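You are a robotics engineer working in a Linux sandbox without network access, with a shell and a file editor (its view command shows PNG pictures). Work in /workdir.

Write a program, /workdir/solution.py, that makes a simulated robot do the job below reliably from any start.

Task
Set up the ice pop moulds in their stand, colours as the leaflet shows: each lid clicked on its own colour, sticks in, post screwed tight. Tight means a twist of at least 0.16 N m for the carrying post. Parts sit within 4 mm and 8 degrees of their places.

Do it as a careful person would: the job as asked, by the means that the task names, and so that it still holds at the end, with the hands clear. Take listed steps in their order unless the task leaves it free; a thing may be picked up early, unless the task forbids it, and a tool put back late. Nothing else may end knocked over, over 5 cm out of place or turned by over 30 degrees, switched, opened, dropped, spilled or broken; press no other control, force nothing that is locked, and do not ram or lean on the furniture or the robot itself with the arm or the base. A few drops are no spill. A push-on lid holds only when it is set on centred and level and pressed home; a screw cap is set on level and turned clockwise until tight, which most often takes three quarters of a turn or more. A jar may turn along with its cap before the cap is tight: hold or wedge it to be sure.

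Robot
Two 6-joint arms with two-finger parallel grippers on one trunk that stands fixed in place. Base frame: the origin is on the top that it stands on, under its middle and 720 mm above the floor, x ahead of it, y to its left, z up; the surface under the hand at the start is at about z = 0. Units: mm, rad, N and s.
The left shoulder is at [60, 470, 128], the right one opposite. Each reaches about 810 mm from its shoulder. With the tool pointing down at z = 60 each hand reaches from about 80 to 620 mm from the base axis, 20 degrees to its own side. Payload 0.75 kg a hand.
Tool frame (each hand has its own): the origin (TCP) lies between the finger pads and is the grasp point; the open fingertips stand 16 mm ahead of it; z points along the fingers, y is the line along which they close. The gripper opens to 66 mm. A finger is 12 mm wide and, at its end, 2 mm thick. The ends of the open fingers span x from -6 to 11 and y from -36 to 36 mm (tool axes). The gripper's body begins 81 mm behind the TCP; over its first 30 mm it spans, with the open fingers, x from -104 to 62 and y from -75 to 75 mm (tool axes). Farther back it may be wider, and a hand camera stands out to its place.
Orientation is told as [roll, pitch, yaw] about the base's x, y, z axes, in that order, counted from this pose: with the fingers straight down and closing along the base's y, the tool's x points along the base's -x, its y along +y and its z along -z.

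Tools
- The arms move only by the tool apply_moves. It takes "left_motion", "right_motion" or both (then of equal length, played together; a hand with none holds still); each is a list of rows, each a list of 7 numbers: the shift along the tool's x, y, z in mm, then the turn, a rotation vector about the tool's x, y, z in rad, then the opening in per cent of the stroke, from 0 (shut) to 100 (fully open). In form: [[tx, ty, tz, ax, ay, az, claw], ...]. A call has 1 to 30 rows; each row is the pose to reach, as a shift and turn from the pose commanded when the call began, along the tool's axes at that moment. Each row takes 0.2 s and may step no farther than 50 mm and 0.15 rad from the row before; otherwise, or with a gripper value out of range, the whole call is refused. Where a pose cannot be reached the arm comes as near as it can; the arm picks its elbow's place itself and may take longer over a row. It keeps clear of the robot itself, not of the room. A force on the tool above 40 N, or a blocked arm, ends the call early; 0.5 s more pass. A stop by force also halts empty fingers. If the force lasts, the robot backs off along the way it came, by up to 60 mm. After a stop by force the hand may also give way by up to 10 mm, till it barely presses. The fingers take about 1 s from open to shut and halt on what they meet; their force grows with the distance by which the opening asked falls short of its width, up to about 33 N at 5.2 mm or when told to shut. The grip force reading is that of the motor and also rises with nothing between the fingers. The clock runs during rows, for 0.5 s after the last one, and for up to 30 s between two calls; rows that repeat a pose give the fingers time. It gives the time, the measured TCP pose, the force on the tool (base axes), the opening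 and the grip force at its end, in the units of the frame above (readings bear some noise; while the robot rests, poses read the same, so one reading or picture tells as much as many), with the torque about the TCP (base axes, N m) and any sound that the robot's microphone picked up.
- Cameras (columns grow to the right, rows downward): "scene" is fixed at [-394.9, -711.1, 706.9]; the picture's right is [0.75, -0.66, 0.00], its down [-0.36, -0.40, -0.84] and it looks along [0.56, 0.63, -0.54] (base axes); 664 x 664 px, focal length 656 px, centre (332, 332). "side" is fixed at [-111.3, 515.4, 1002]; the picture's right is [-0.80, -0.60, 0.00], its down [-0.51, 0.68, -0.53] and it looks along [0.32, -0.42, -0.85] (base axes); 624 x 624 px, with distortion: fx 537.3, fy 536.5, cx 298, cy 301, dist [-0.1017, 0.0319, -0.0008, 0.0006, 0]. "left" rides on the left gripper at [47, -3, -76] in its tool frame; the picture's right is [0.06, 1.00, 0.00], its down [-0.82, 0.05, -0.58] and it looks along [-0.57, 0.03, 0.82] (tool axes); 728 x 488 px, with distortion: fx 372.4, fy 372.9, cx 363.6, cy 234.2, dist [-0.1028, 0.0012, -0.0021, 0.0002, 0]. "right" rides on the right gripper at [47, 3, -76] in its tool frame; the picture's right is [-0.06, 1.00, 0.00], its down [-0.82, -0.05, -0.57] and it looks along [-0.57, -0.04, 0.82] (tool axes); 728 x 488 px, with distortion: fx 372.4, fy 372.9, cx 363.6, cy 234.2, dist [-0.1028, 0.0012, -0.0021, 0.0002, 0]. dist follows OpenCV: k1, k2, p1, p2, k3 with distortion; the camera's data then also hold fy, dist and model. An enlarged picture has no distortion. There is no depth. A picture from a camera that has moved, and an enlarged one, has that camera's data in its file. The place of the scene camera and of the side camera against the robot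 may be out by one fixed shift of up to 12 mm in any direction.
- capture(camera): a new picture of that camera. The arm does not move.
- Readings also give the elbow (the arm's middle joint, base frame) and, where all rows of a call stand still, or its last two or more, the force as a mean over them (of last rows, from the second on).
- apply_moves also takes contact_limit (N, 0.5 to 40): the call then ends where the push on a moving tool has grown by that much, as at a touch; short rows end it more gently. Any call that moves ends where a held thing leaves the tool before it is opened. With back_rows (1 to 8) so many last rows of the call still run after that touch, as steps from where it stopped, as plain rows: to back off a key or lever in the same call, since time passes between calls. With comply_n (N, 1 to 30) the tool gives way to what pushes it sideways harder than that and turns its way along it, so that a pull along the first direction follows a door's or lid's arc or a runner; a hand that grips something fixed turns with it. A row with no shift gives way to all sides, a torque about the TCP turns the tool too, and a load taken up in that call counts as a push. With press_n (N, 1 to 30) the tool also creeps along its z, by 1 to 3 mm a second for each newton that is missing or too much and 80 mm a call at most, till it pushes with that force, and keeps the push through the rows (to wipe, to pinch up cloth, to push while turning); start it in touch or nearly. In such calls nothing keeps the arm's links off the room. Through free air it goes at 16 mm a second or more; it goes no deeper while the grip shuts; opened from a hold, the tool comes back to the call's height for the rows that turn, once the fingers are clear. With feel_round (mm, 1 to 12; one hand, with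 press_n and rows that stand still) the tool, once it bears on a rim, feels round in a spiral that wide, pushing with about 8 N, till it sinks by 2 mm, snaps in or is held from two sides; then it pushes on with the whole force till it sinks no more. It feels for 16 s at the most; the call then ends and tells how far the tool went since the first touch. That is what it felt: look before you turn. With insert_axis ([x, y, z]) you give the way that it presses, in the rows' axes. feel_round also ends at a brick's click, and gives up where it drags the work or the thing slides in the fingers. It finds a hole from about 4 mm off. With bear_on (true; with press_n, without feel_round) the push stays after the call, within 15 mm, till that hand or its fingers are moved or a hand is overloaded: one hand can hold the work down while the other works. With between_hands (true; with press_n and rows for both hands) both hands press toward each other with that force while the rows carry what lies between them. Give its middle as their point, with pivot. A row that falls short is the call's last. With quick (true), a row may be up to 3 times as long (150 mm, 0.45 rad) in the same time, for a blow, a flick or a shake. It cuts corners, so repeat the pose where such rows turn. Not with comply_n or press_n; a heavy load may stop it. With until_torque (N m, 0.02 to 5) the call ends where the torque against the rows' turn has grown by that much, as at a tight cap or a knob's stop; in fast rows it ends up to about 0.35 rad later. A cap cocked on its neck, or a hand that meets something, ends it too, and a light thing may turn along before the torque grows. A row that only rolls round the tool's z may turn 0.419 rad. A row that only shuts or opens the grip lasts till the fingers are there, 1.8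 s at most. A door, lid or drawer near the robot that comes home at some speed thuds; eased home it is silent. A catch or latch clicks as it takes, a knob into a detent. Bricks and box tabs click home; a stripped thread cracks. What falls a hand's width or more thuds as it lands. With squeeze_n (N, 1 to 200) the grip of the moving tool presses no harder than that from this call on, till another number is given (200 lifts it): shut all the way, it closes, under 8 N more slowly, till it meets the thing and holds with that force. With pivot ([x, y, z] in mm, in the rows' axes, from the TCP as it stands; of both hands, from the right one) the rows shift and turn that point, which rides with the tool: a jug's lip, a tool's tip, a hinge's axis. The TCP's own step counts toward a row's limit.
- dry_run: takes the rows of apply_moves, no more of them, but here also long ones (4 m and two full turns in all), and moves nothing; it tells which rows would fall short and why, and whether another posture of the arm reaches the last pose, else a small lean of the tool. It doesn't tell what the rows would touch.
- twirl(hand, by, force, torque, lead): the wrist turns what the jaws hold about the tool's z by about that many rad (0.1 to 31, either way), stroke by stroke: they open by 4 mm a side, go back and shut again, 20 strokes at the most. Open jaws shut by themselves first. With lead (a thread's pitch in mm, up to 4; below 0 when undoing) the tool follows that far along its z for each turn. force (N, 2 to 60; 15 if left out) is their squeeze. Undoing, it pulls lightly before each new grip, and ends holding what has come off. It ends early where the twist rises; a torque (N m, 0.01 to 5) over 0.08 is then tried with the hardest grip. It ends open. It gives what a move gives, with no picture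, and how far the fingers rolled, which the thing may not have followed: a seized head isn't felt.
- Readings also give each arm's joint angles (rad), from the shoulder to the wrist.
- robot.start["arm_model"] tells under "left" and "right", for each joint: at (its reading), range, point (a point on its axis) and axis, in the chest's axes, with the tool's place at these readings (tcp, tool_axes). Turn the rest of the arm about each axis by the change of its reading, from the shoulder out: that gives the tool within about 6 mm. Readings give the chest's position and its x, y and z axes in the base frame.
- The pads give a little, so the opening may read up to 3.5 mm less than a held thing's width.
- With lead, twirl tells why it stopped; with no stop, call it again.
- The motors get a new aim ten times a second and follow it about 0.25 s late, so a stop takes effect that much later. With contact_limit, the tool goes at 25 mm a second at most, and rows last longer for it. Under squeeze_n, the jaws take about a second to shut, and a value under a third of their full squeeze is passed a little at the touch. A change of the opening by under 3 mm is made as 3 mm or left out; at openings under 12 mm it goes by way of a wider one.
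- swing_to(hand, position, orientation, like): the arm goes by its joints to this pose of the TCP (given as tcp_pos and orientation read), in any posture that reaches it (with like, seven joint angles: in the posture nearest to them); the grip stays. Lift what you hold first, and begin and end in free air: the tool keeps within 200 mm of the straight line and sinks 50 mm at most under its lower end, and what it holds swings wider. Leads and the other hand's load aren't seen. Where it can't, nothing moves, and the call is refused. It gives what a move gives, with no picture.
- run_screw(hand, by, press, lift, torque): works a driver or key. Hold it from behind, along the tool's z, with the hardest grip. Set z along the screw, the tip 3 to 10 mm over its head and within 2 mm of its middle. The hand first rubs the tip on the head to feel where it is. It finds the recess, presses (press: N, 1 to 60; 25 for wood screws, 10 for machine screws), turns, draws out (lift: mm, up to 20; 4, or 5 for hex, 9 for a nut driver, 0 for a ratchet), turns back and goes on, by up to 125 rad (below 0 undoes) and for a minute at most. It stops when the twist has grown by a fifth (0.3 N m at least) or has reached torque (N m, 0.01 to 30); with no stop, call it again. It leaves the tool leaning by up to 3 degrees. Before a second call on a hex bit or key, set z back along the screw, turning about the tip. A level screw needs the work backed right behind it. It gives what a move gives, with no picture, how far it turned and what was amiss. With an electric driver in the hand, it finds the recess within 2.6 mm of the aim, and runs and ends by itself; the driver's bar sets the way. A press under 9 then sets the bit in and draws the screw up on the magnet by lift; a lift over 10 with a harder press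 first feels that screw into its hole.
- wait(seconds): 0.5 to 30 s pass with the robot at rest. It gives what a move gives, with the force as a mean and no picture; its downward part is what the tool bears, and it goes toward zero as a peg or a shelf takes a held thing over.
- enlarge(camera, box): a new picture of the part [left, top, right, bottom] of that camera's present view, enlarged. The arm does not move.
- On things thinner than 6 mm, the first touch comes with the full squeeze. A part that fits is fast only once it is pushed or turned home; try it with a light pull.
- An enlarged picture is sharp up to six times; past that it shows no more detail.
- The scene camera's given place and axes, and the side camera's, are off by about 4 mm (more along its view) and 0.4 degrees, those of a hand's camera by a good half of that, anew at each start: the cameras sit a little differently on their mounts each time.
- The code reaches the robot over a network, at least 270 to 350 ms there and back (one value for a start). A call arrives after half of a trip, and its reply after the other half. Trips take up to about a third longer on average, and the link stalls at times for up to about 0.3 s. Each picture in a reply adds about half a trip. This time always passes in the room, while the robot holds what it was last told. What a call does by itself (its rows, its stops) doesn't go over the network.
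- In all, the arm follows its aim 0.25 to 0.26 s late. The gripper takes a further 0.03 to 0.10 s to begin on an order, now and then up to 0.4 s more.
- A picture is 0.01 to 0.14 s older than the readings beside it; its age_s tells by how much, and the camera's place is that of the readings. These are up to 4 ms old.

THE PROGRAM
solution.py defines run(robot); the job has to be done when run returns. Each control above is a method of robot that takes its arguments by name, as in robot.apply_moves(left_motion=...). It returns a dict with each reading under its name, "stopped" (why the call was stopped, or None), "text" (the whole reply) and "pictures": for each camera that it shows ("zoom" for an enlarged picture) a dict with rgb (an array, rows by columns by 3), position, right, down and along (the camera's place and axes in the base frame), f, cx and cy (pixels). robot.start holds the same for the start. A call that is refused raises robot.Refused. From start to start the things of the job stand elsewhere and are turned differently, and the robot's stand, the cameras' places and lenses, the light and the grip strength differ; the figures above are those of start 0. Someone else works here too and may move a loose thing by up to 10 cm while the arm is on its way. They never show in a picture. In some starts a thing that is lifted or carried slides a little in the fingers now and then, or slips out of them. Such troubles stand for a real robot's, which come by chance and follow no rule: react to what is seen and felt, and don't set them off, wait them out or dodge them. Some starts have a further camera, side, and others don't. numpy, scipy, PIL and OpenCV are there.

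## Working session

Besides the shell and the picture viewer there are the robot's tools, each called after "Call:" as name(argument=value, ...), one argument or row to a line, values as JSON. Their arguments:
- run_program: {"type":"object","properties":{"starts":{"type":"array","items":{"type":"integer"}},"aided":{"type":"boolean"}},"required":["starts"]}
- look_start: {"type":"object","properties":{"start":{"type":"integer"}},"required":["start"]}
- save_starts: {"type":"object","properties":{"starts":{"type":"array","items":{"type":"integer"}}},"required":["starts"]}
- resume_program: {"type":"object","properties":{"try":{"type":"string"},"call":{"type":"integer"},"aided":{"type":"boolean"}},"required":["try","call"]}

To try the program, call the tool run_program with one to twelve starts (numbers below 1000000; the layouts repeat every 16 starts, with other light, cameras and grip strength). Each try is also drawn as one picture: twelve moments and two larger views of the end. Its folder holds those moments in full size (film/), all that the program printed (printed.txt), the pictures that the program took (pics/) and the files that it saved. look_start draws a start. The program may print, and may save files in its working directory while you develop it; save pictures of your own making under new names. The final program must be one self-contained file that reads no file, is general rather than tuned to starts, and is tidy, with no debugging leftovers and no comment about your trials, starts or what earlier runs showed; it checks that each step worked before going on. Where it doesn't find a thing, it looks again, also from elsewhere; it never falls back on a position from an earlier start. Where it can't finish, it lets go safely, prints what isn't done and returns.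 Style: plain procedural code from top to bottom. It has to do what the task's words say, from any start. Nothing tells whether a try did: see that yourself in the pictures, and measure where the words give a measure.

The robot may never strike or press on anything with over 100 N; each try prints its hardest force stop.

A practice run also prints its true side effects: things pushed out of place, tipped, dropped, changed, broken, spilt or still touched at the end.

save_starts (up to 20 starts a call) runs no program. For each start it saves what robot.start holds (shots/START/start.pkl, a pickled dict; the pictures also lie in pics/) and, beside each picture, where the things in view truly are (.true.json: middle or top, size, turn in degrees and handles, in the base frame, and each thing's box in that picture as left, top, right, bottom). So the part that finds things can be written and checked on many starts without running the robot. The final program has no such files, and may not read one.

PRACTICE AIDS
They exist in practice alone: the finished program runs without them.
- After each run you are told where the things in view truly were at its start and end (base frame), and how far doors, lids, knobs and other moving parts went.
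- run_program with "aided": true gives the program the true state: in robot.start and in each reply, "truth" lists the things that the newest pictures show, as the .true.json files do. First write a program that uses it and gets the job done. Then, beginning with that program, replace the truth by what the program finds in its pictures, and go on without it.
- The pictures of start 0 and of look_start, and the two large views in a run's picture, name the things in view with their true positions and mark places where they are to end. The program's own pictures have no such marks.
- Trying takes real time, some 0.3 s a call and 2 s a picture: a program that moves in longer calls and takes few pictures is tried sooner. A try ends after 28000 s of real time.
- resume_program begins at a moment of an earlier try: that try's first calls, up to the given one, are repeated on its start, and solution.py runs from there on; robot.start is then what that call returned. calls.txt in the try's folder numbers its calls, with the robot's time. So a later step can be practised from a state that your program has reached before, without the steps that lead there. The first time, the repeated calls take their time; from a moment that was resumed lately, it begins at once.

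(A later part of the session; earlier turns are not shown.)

View /workdir/v/scenes0.png

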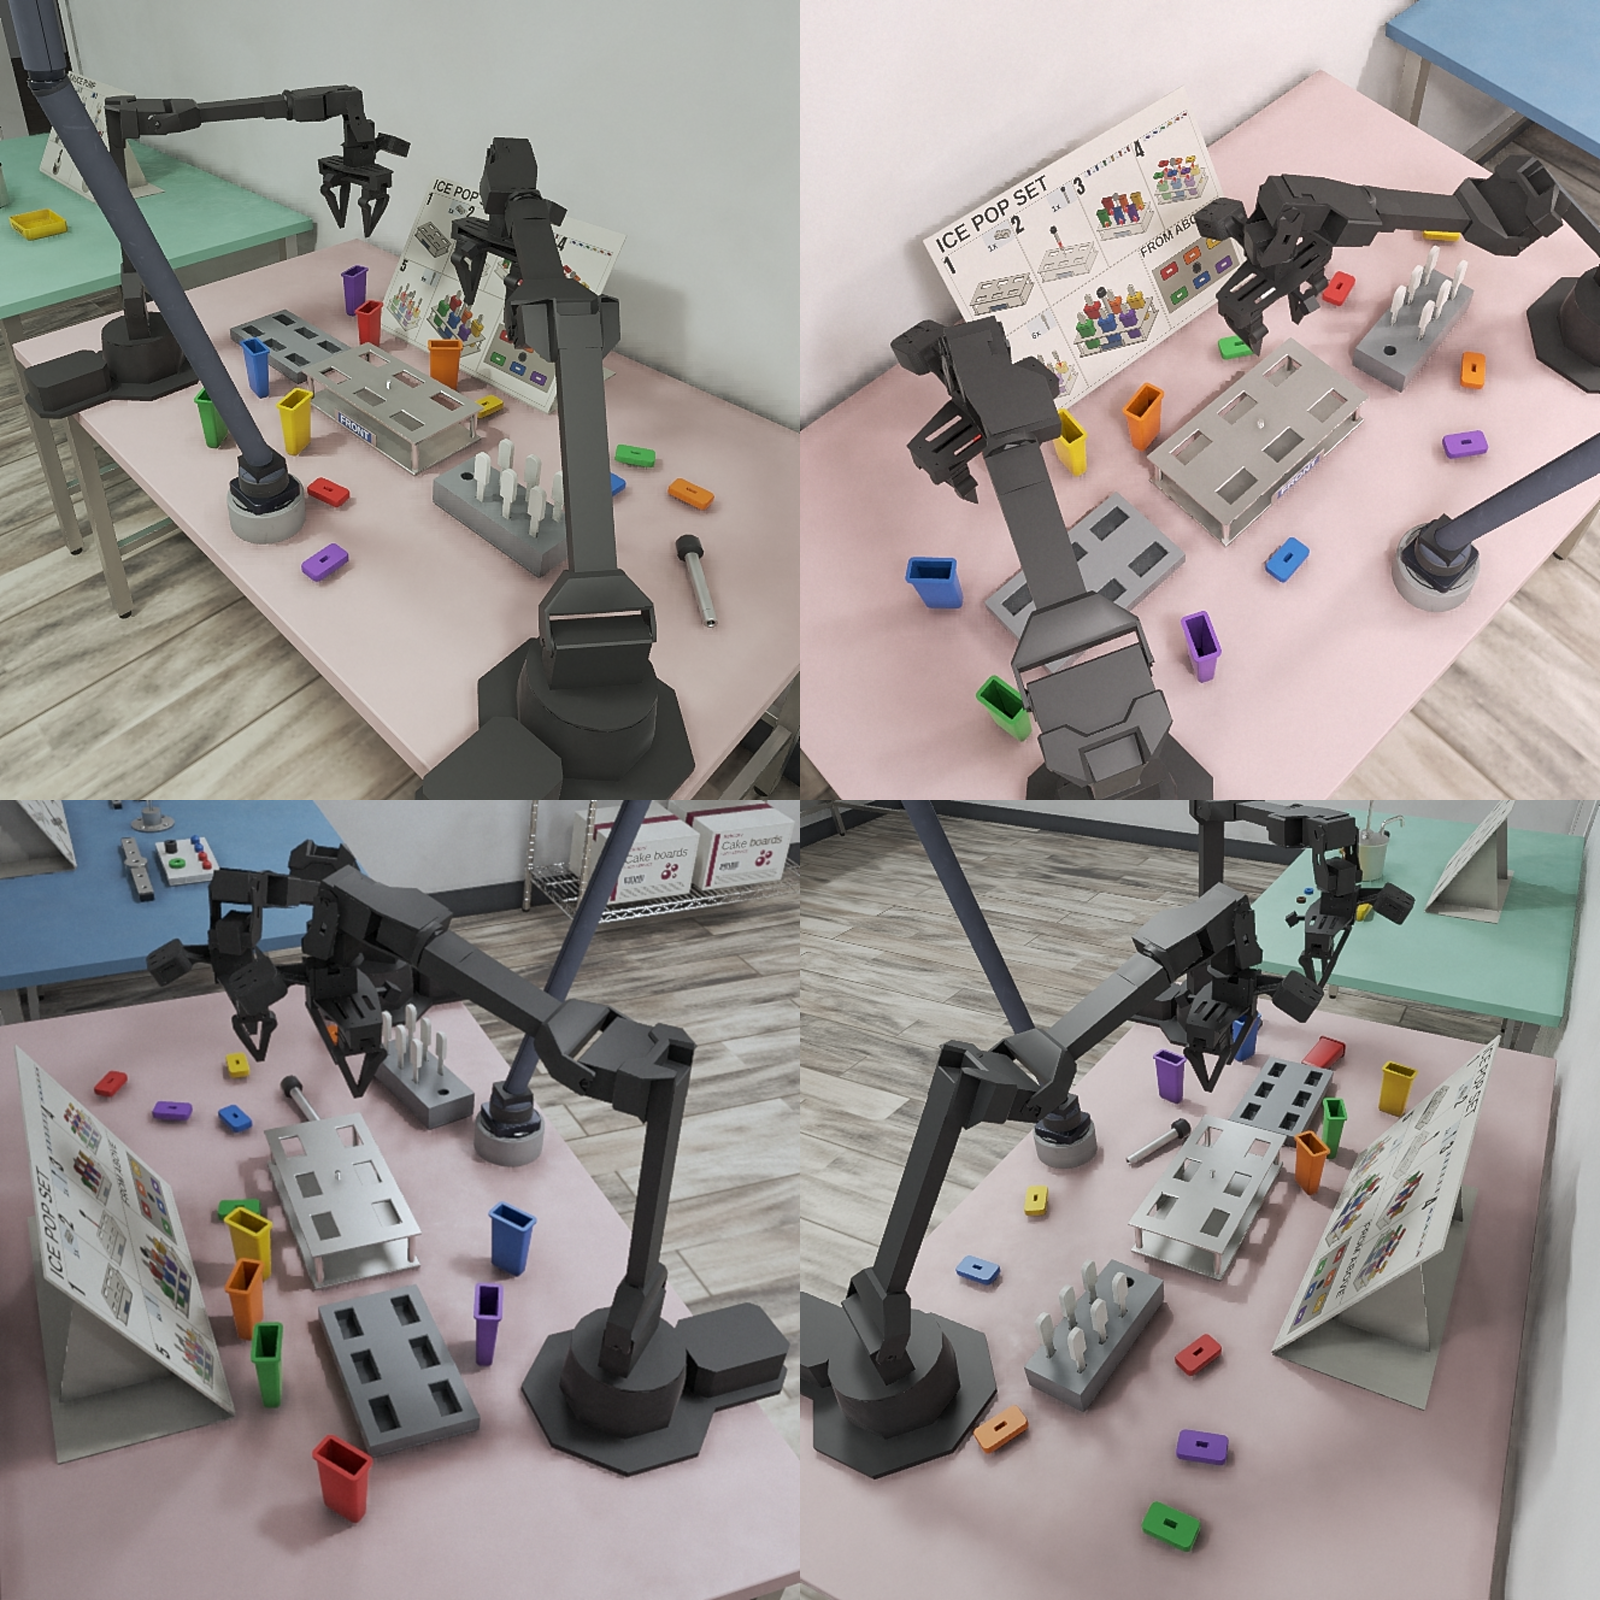

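View /workdir/runs/002_start0/film.png

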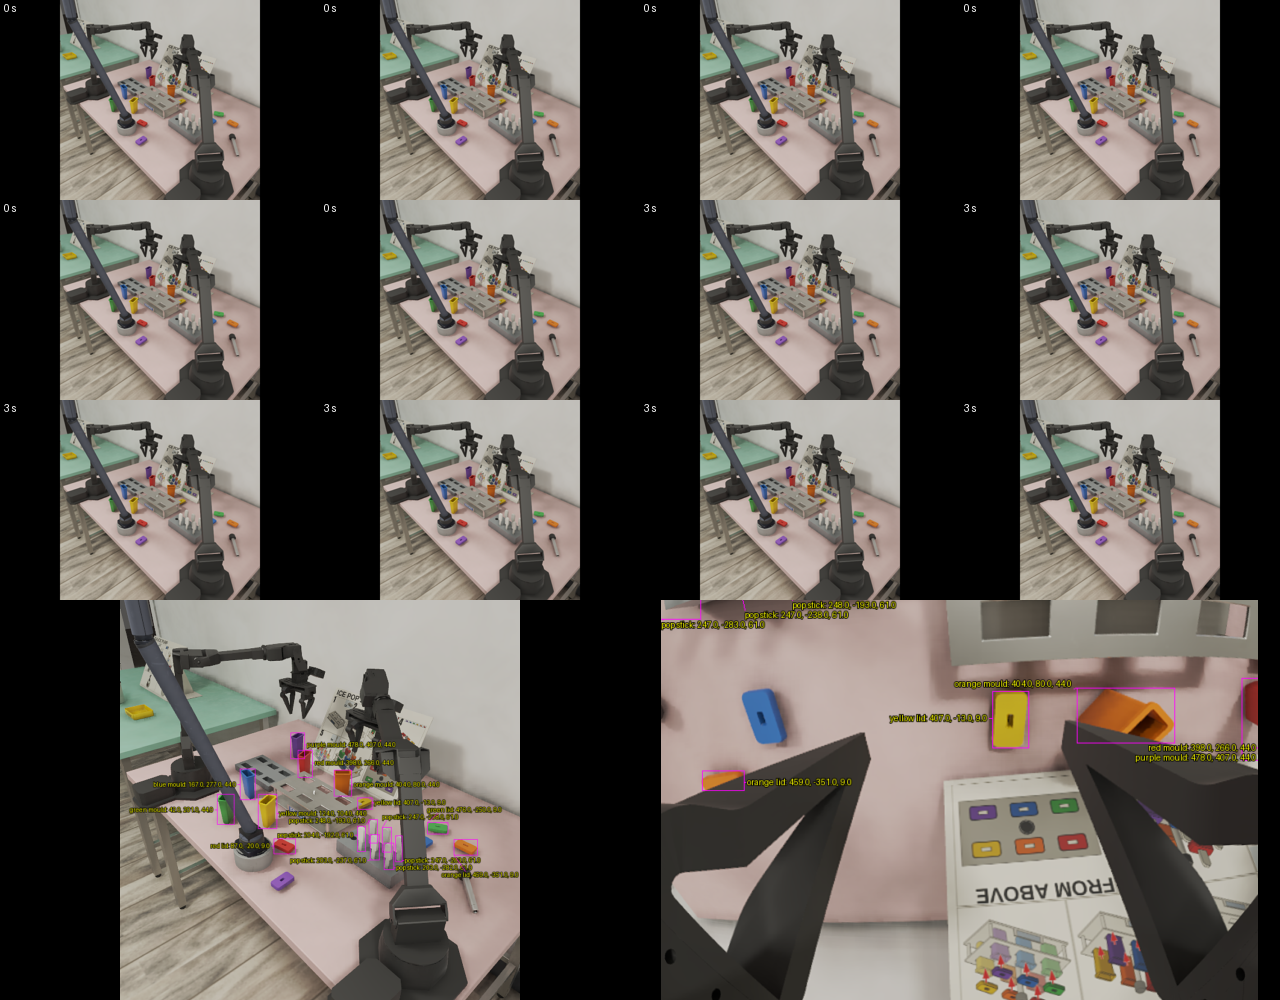

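View /workdir/v/scenes1.png

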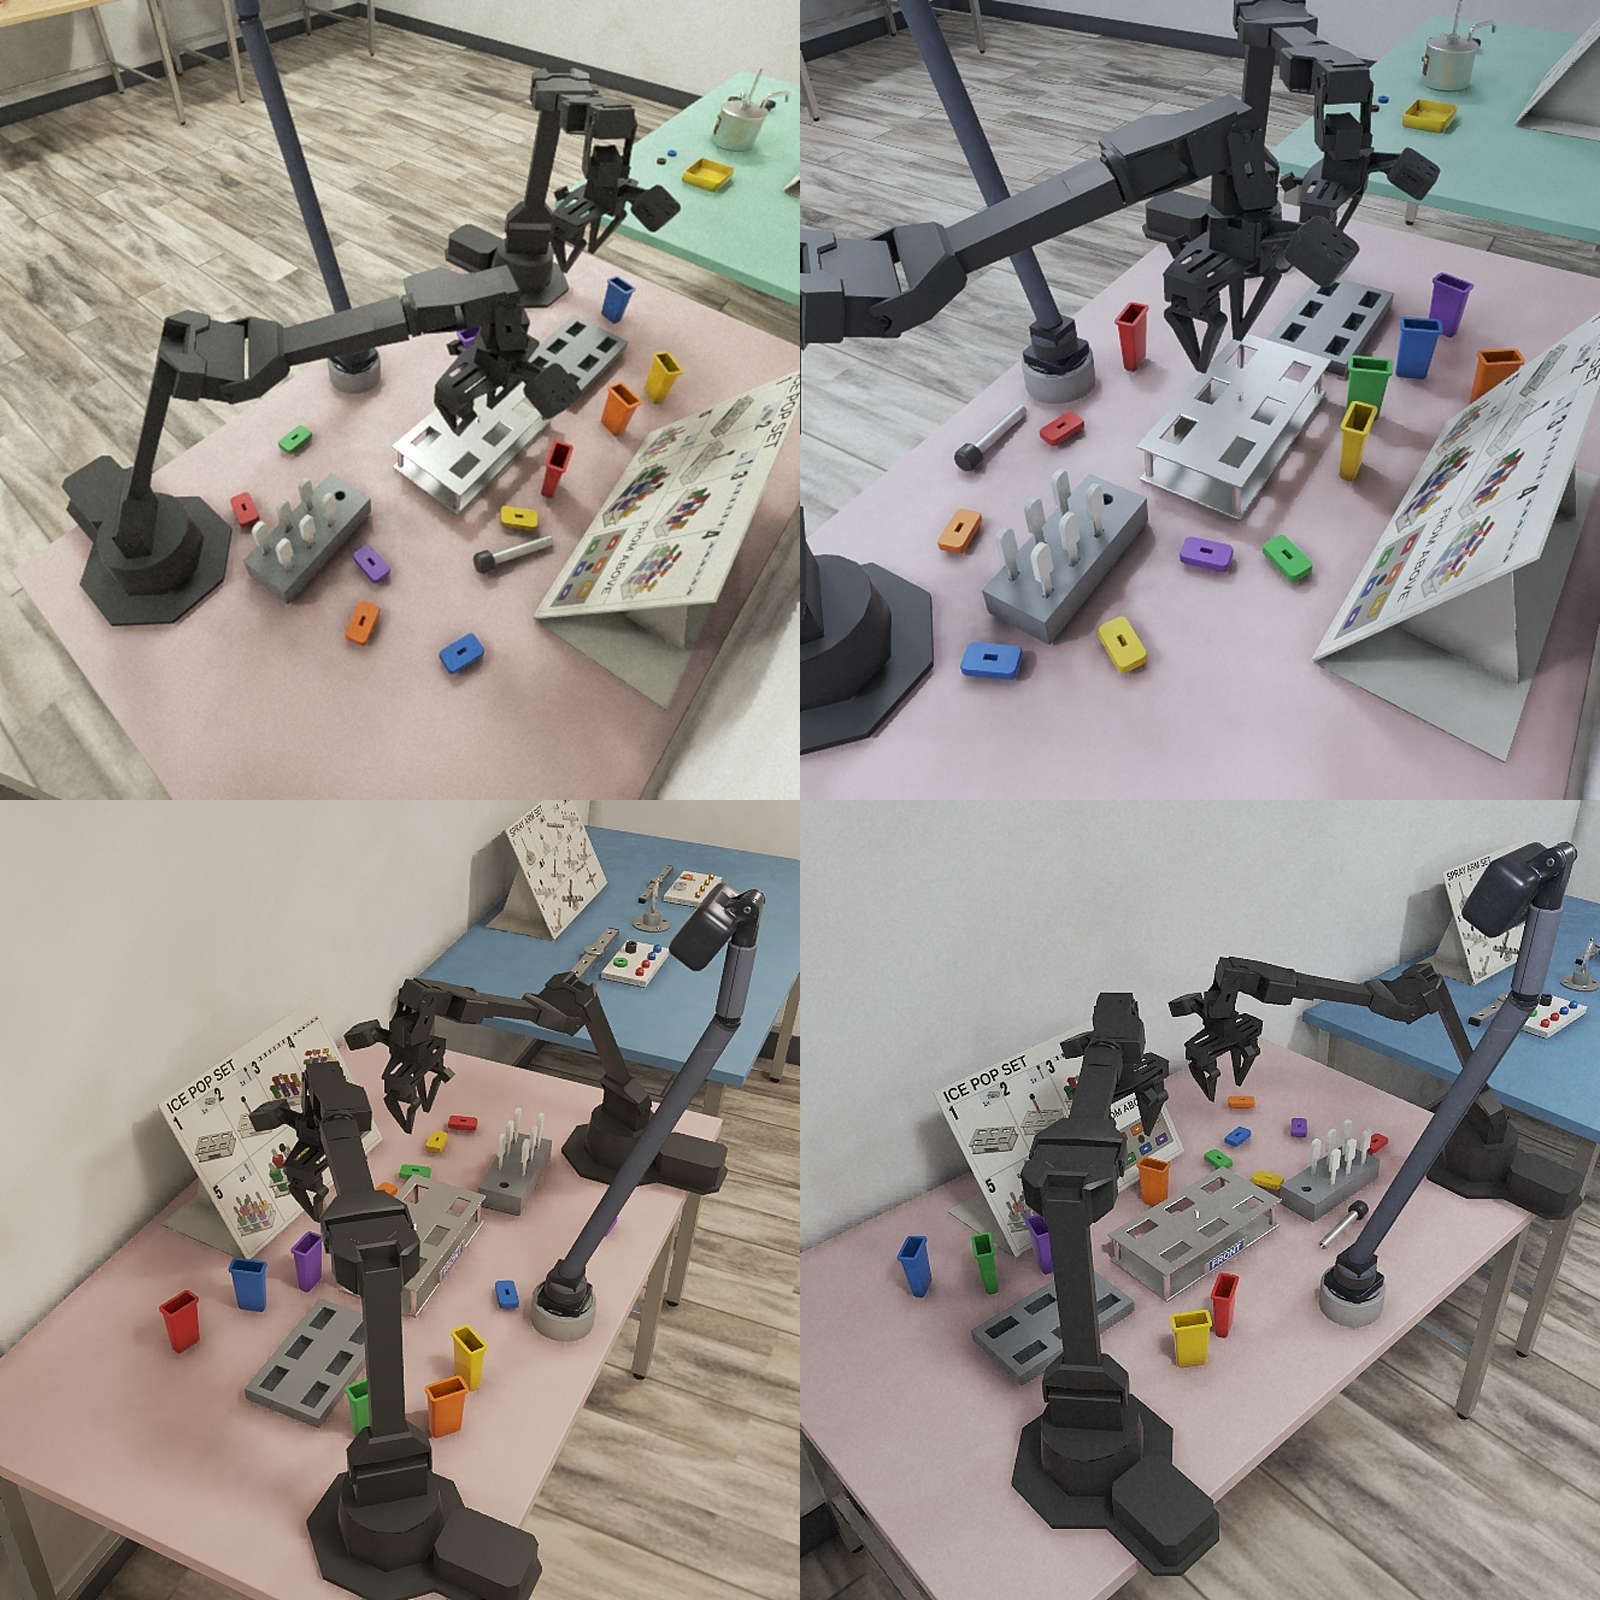

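View /workdir/v/scenes2.png

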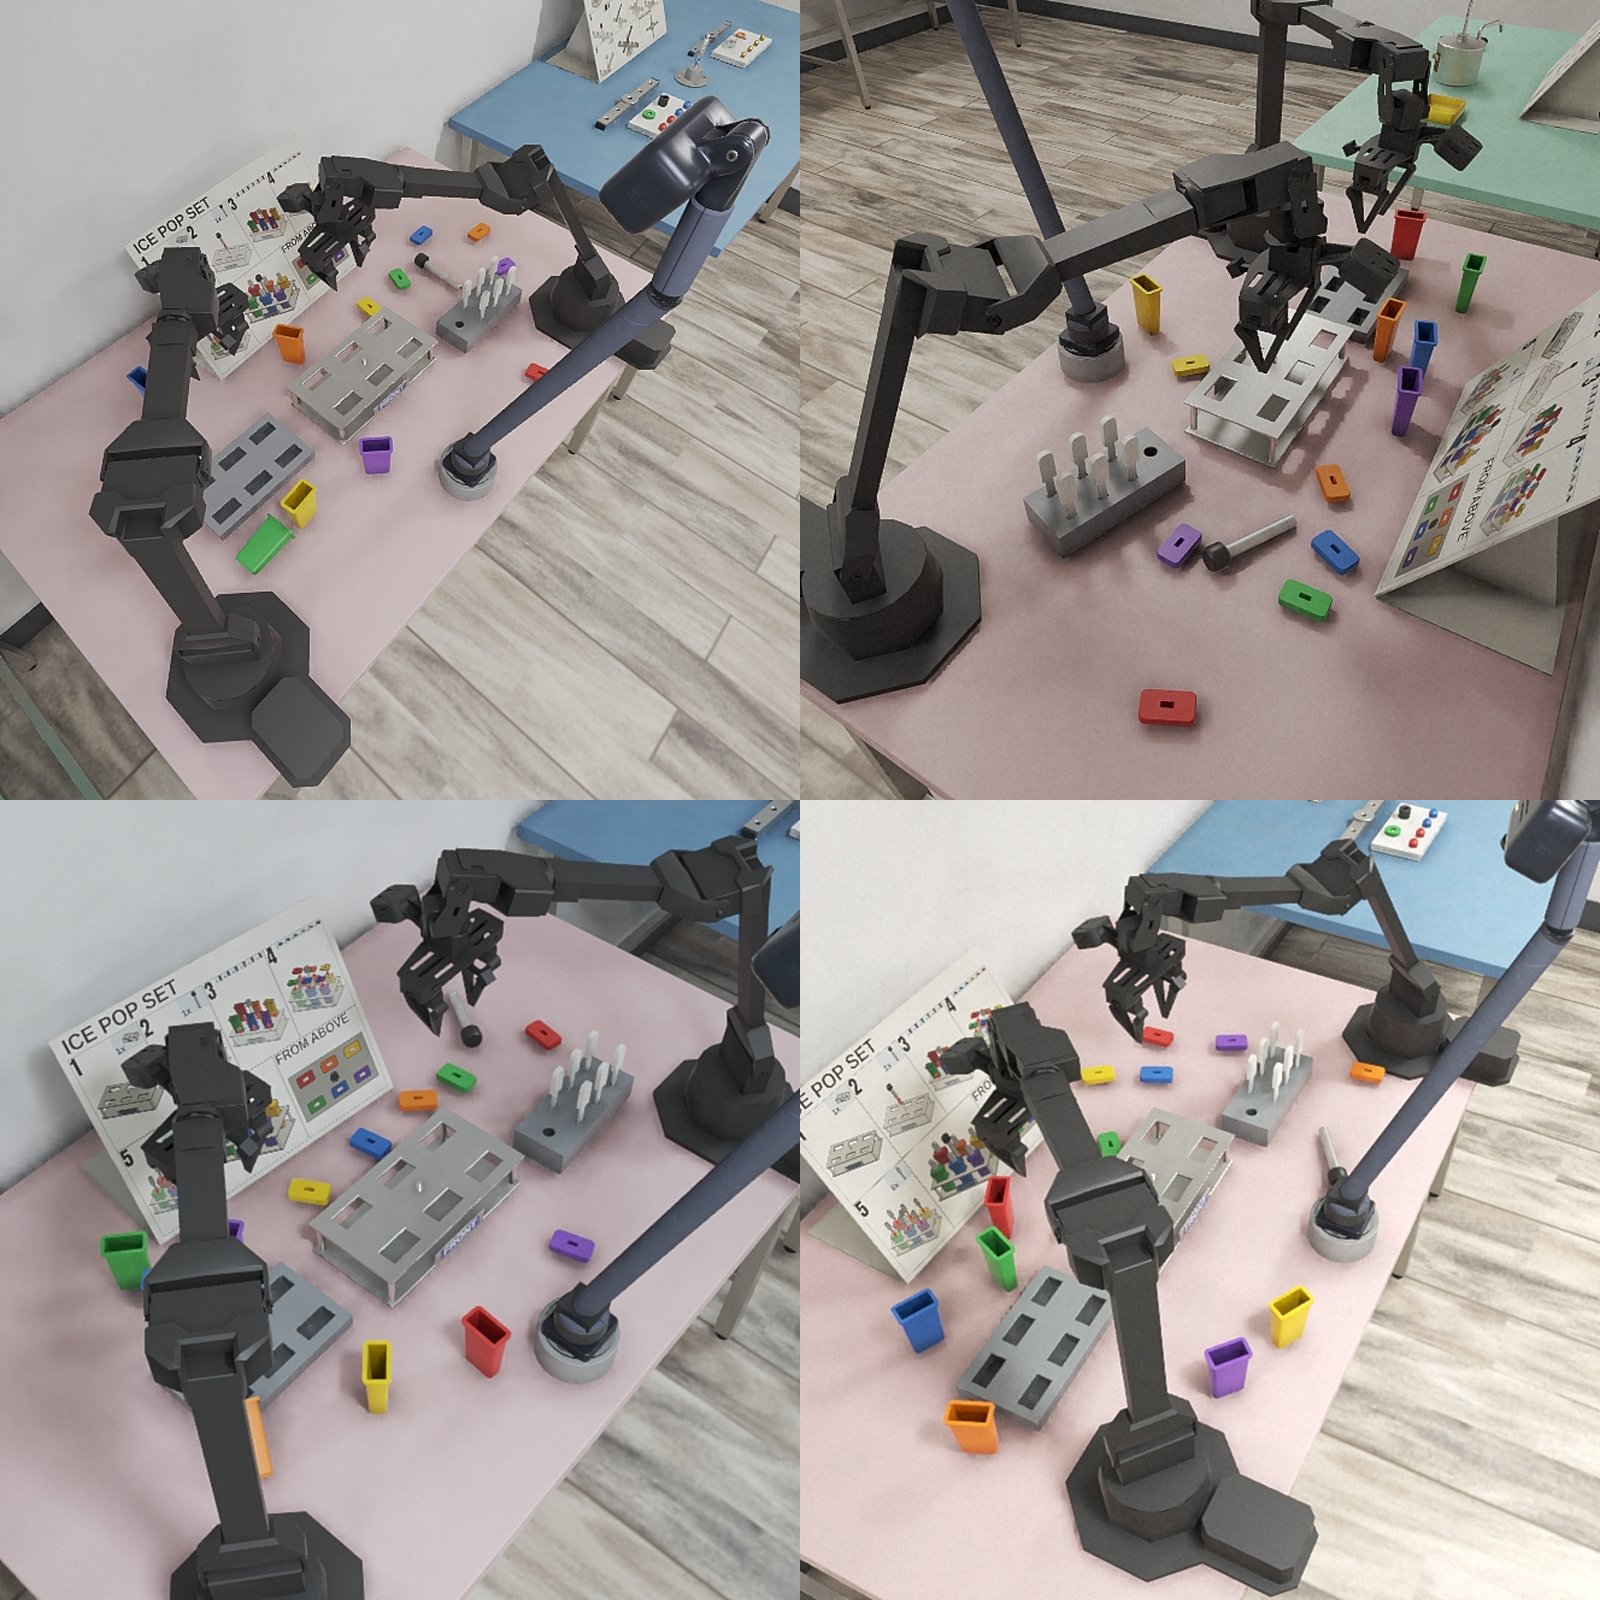

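View /workdir/v/scenes3.png

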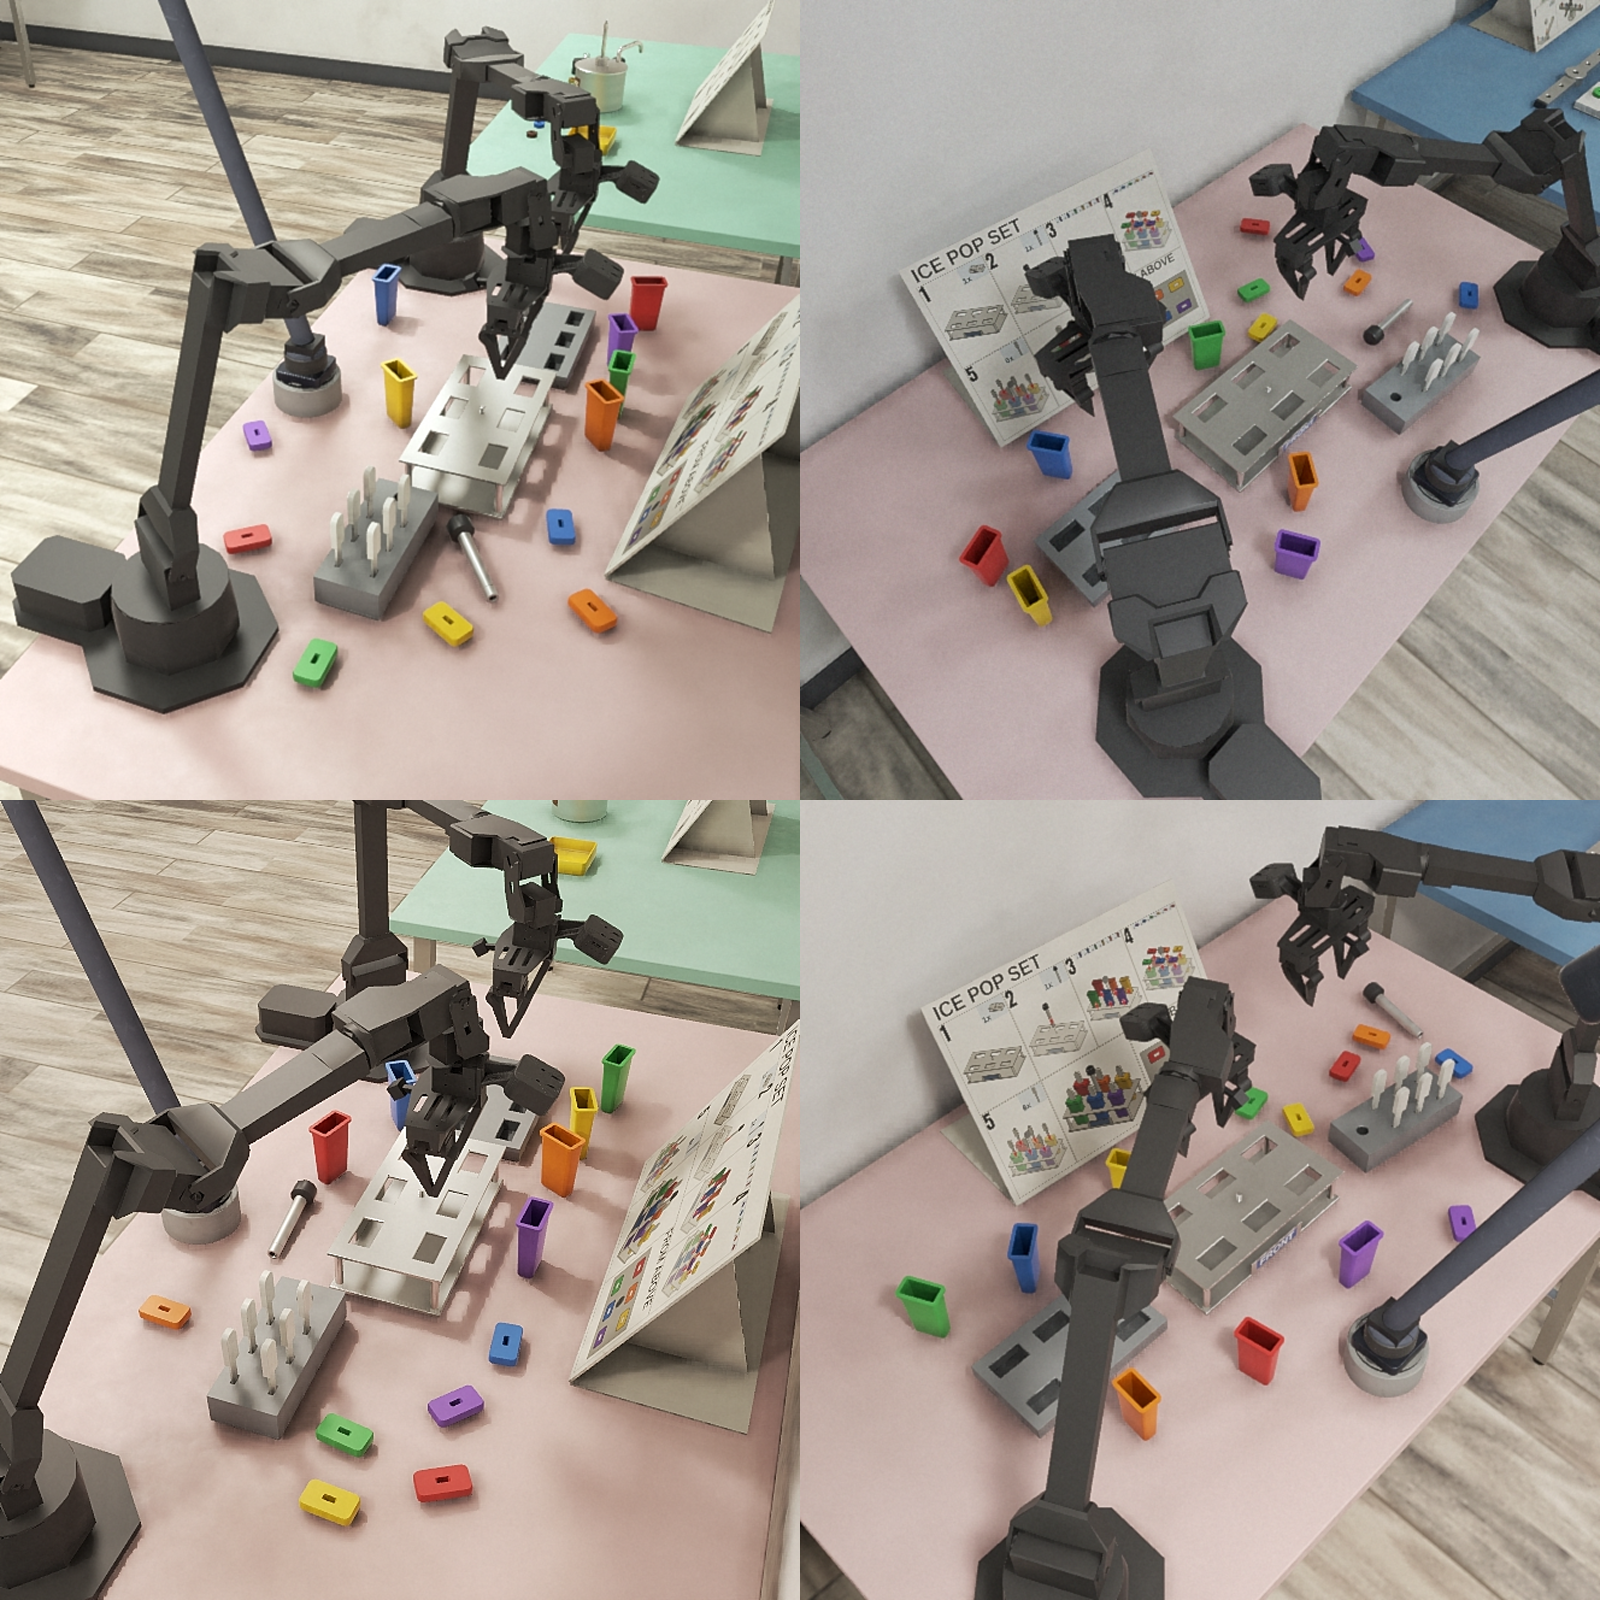

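```bash
cd /workdir; python3 -c "
import json
for s in range(16):
    d=json.load(open(f'shots/{s}/pics/000_scene.true.json'))['things']
    print(s,'; '.join(f\"{t['name'][:3]}{t['name'].split()[-1][0].upper()} {[int(v) for v in t['centre']]} {int(t['yaw'])}\"+(f\" tilt{t['tilt']}\" if t['tilt'] else '') for t in d if 'stick' not in t['name']), [(t['centre'],t['yaw']) for t in d if 'stick' in t['name']][:1])
"
```

```text
0 redM [398, 266, 44] -159; oraM [404, 80, 44] 138; yelM [124, 104, 44] 21; greM [42, 201, 44] -144; bluM [167, 277, 44] -99; purM [478, 407, 44] -164; redL [87, -20, 9] -76; oraL [459, -351, 9] -86; yelL [407, -13, 9] 176; greL [476, -250, 9] -59 [([248.0, -193.0, 61.0], -90.0)]
1 redM [489, 274, 44] -87; oraM [395, 111, 44] 102; yelM [435, 207, 44] 174; greM [220, 485, 44] -171; bluM [397, 446, 44] 44; purM [120, 284, 44] 154; redL [379, -263, 9] -74; oraL [151, -282, 9] 124; yelL [345, -461, 9] -141; greL [410, -83, 9] -121 [([270.0, -247.0, 61.0], -82.0)]
2 redM [395, 516, 44] -53; oraM [433, 239, 44] 59; yelM [409, 148, 44] -53; greM [431, 346, 44] -107; bluM [99, 238, 44] 123; purM [181, 364, 44] -114; redL [533, -326, 9] 54; oraL [163, -352, 9] 111; yelL [335, -317, 9] 87; greL [404, 33, 9] 164 [([96.0, -141.0, 61.0], -78.0)]
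3 redM [314, 422, 13] -12 tilt86; oraM [394, 71, 44] -42; yelM [473, 320, 44] -11; greM [402, 169, 44] 114; bluM [171, 382, 44] 68; purM [98, 199, 44] -12; redL [365, -289, 9] 65; oraL [199, -470, 9] 63; yelL [29, -134, 9] -62; greL [422, -491, 9] 180 [([263.0, -291.0, 61.0], -94.0)]
4 redM [421, 30, 44] 107; oraM [433, 215, 44] -21; yelM [452, 337, 44] 144; greM [96, 324, 44] -127; bluM [279, 490, 44] 163; purM [147, 168, 44] -111; redL [93, -335, 9] 161; oraL [357, -338, 9] -70; yelL [420, -57, 9] 33; greL [44, -188, 9] -88 [([228.0, -272.0, 61.0], -84.0)]
5 redM [71, 87, 44] -82; oraM [547, 235, 44] -146; yelM [427, 32, 44] -85; greM [404, 137, 44] 19; bluM [434, 256, 44] -160; purM [443, 386, 44] -13; redL [71, -90, 9] -104; oraL [73, -288, 9] 106; yelL [317, -322, 9] -30; greL [417, -143, 9] 153 [([232.0, -235.0, 61.0], -90.0)]
6 redM [497, 314, 44] 74; oraM [68, 287, 44] 50; yelM [79, 188, 44] 148; greM [166, 335, 44] -124; bluM [451, 198, 44] -164; purM [397, 109, 44] 88; redL [363, -418, 9] 17; oraL [398, -146, 9] 79; yelL [381, -338, 9] 100; greL [374, -230, 9] 17 [([224.0, -273.0, 61.0], -85.0)]
7 redM [105, 179, 44] 120; oraM [409, 44, 44] 21; yelM [91, 262, 44] 57; greM [437, 378, 44] -27; bluM [509, 460, 44] 131; purM [413, 288, 44] 164; redL [236, -384, 9] -87; oraL [529, -313, 9] -135; yelL [304, -144, 9] 19; greL [415, -126, 9] 173 [([232.0, -185.0, 61.0], -90.0)]
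8 redM [304, 436, 44] 156; oraM [421, 25, 44] -153; yelM [156, 246, 44] 96; greM [167, 328, 13] 4 tilt86; bluM [537, 275, 44] 3; purM [127, 97, 44] -134; redL [25, -267, 9] -169; oraL [369, -520, 9] -90; yelL [397, -173, 9] 173; greL [407, -280, 9] 159 [([232.0, -285.0, 61.0], -90.0)]
9 redM [317, 544, 44] 14; oraM [385, 245, 44] 91; yelM [27, 118, 44] 156; greM [459, 440, 44] -85; bluM [447, 215, 44] -72; purM [460, 100, 44] -73; redL [394, -412, 9] 26; oraL [423, -55, 9] 129; yelL [143, 58, 9] 46; greL [462, -232, 9] 3 [([213.0, -200.0, 61.0], -109.0)]
10 redM [71, 92, 44] -6; oraM [205, 360, 28] 64 tilt67; yelM [136, 209, 44] 131; greM [480, 287, 44] -131; bluM [401, 290, 44] -138; purM [408, 195, 44] 32; redL [353, -416, 9] 169; oraL [409, -187, 9] 45; yelL [411, 39, 9] -151; greL [396, -259, 9] -175 [([239.0, -279.0, 61.0], -87.0)]
11 redM [449, 208, 44] 115; oraM [282, 516, 44] 22; yelM [2, 200, 44] 61; greM [399, 289, 44] -22; bluM [434, 420, 44] 63; purM [43, 306, 44] 49; redL [449, -270, 9] -175; oraL [85, -345, 9] -172; yelL [492, -138, 9] -140; greL [390, -1, 9] -48 [([232.0, -185.0, 61.0], -90.0)]
12 redM [428, 380, 44] 20; oraM [423, 42, 44] 133; yelM [146, -6, 44] -40; greM [432, 125, 44] 91; bluM [25, 256, 44] -91; purM [413, 233, 44] -62; redL [66, -316, 9] 39; oraL [483, -285, 9] -40; yelL [337, -361, 9] -30; greL [223, -463, 9] -89 [([247.0, -257.0, 61.0], -91.0)]
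13 redM [363, 529, 44] 111; oraM [141, 152, 44] 143; yelM [277, 520, 44] 169; greM [410, 66, 44] -120; bluM [425, 370, 44] -147; purM [76, 242, 44] -152; redL [572, -236, 9] -146; oraL [340, -255, 9] -81; yelL [391, -55, 9] 102; greL [461, -109, 9] 78 [([153.0, -118.0, 61.0], -94.0)]
14 redM [124, 140, 44] -108; oraM [415, 217, 44] -28; yelM [422, 308, 44] -70; greM [444, 433, 44] 78; bluM [168, 286, 44] 126; purM [420, 57, 44] -93; redL [423, -287, 9] 30; oraL [45, -173, 9] 176; yelL [326, -346, 9] 176; greL [308, -265, 9] -8 [([225.0, -170.0, 61.0], -89.0)]
15 redM [104, 122, 44] 9; oraM [156, 272, 44] 176; yelM [413, 40, 44] -155; greM [443, 360, 44] -154; bluM [411, 224, 44] 130; purM [108, -75, 44] -95; redL [363, -370, 9] -76; oraL [376, -451, 9] -162; yelL [342, -234, 9] -28; greL [414, -211, 9] -76 [([260.0, -305.0, 61.0], -98.0)]
```

```bash
cd /workdir; python3 -c "
import cv2,numpy as np
ims=[cv2.resize(cv2.imread(f'runs/002_start0/pics/00{i}_zoom.png'),(664,664)) for i in range(1,7)]
cv2.imwrite('v/z.png',np.vstack([np.hstack(ims[:3]),np.hstack(ims[3:])]))
"
```

```text
(no output)
```

View /workdir/v/z.png

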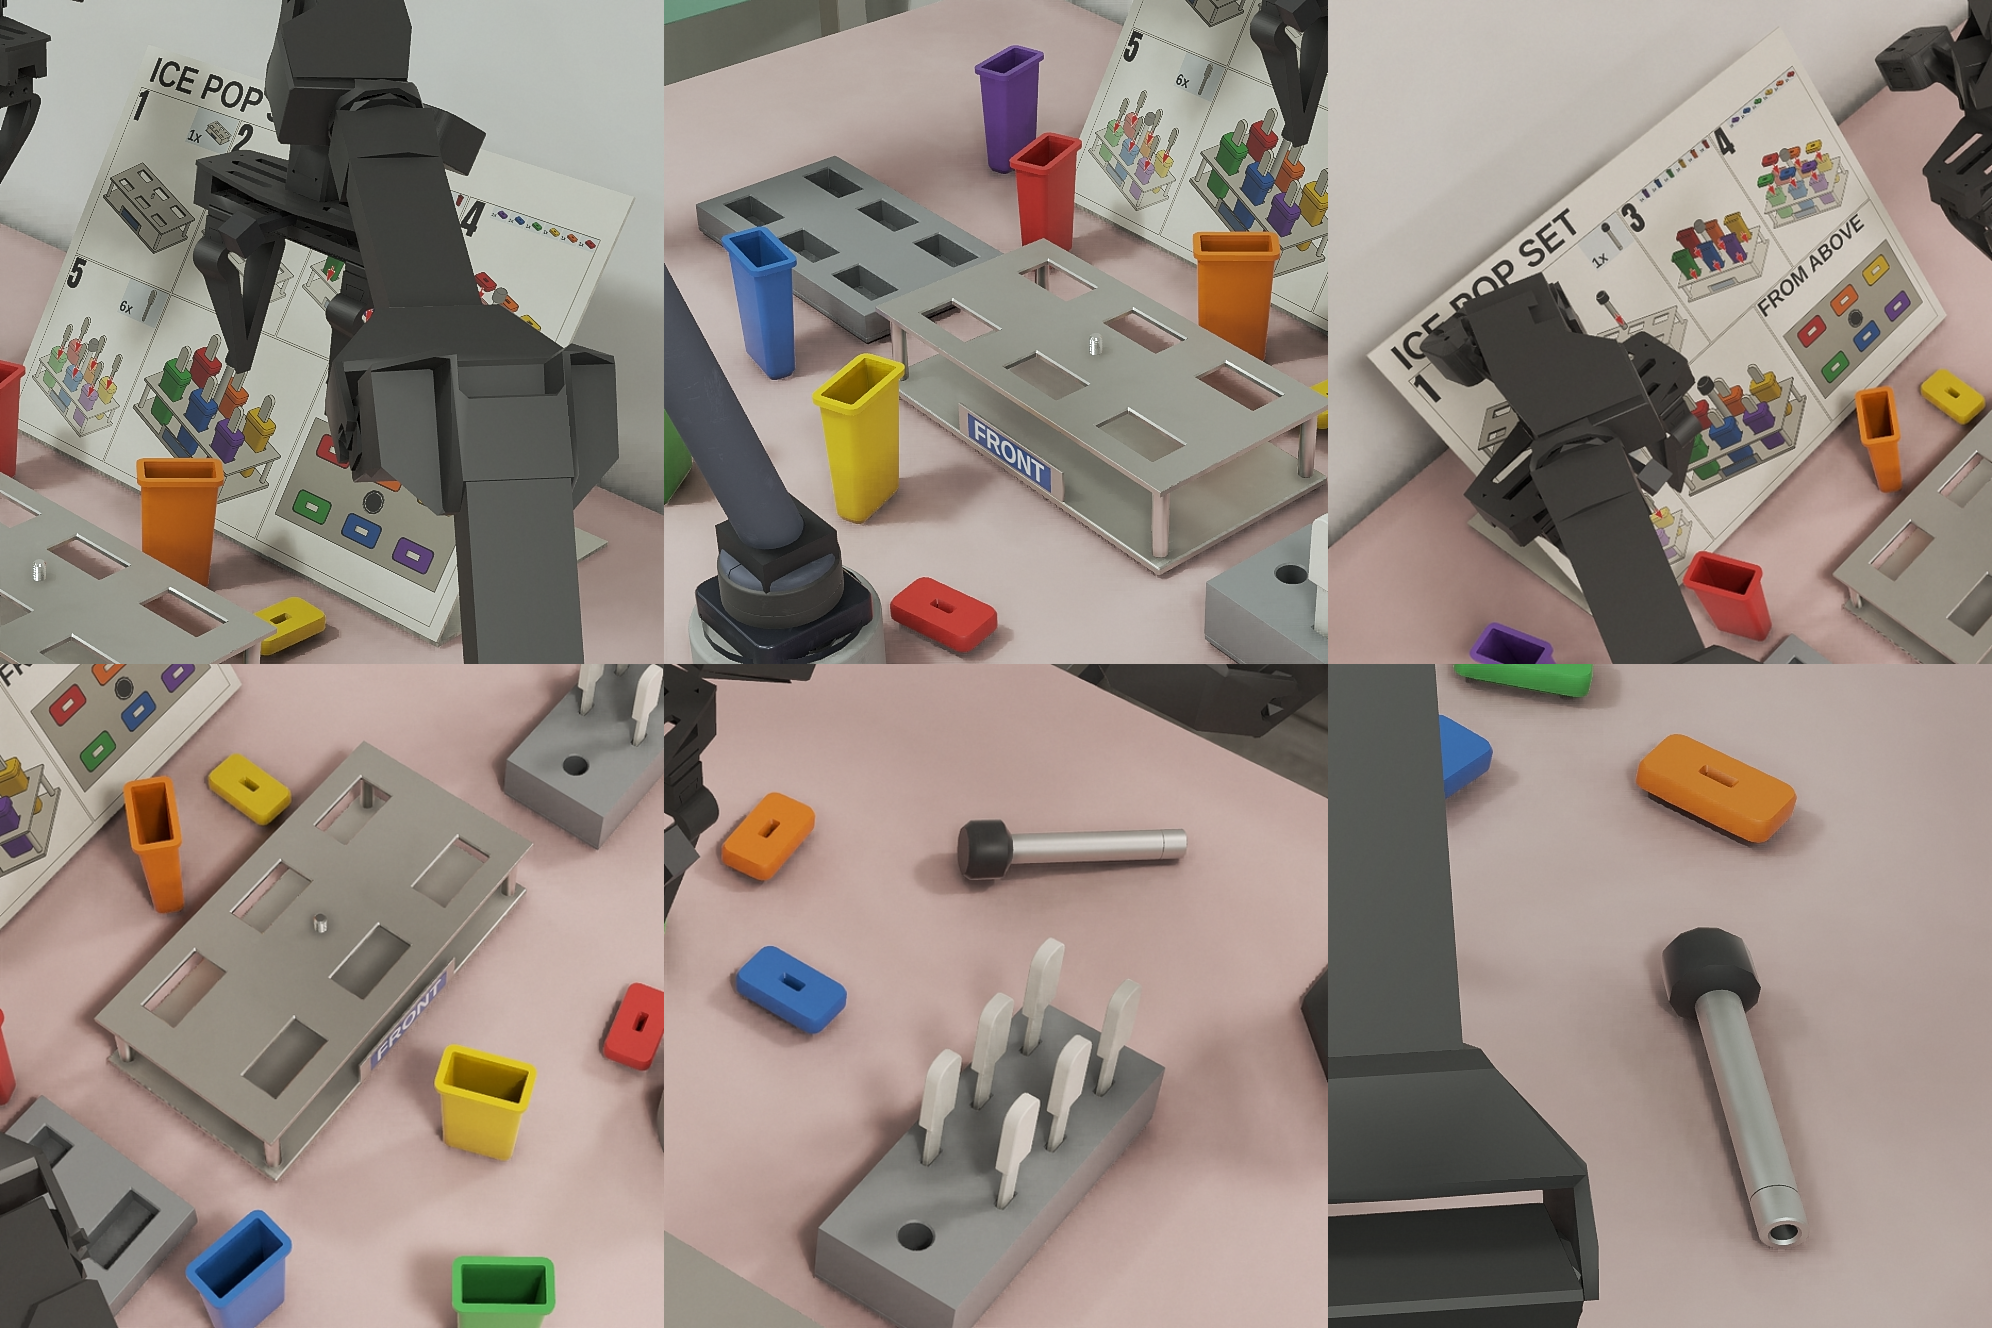

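```bash
cd /workdir; cat > solution.py <<'E'
import time, numpy as np
def run(robot):
    def mv(rows,**k):
        t=time.time()
        r=robot.apply_moves(right_motion=rows,**k)
        print(rows[-1],r['clock'],r['right_tcp_pos'],r['right_orientation'],r['right_ft_force'],r['right_joint angles'],r['stopped'],'t %.2f'%(time.time()-t),list(r['pictures']))
        return r
    r=mv([[20*i,10*i,5*i,0,0,0,100] for i in range(1,8)])
    print(r['text']); print(type(r),type(r['pictures']),type(r['pictures'].get('right')))
    for ax in range(3):
        for s in [1]*6+[-1]*8:
            row=[0,0,0,0,0,0,100]; row[ax]=s
            mv([row])
    print(robot.dry_run(right_motion=[[0,0,0,0,1.5,0,100]]))
    print(robot.wait(seconds=1))
    t=time.time();r=robot.capture(camera='right');print(time.time()-t);print(r['text'],r.keys())
E
```

```text
(no output)
```

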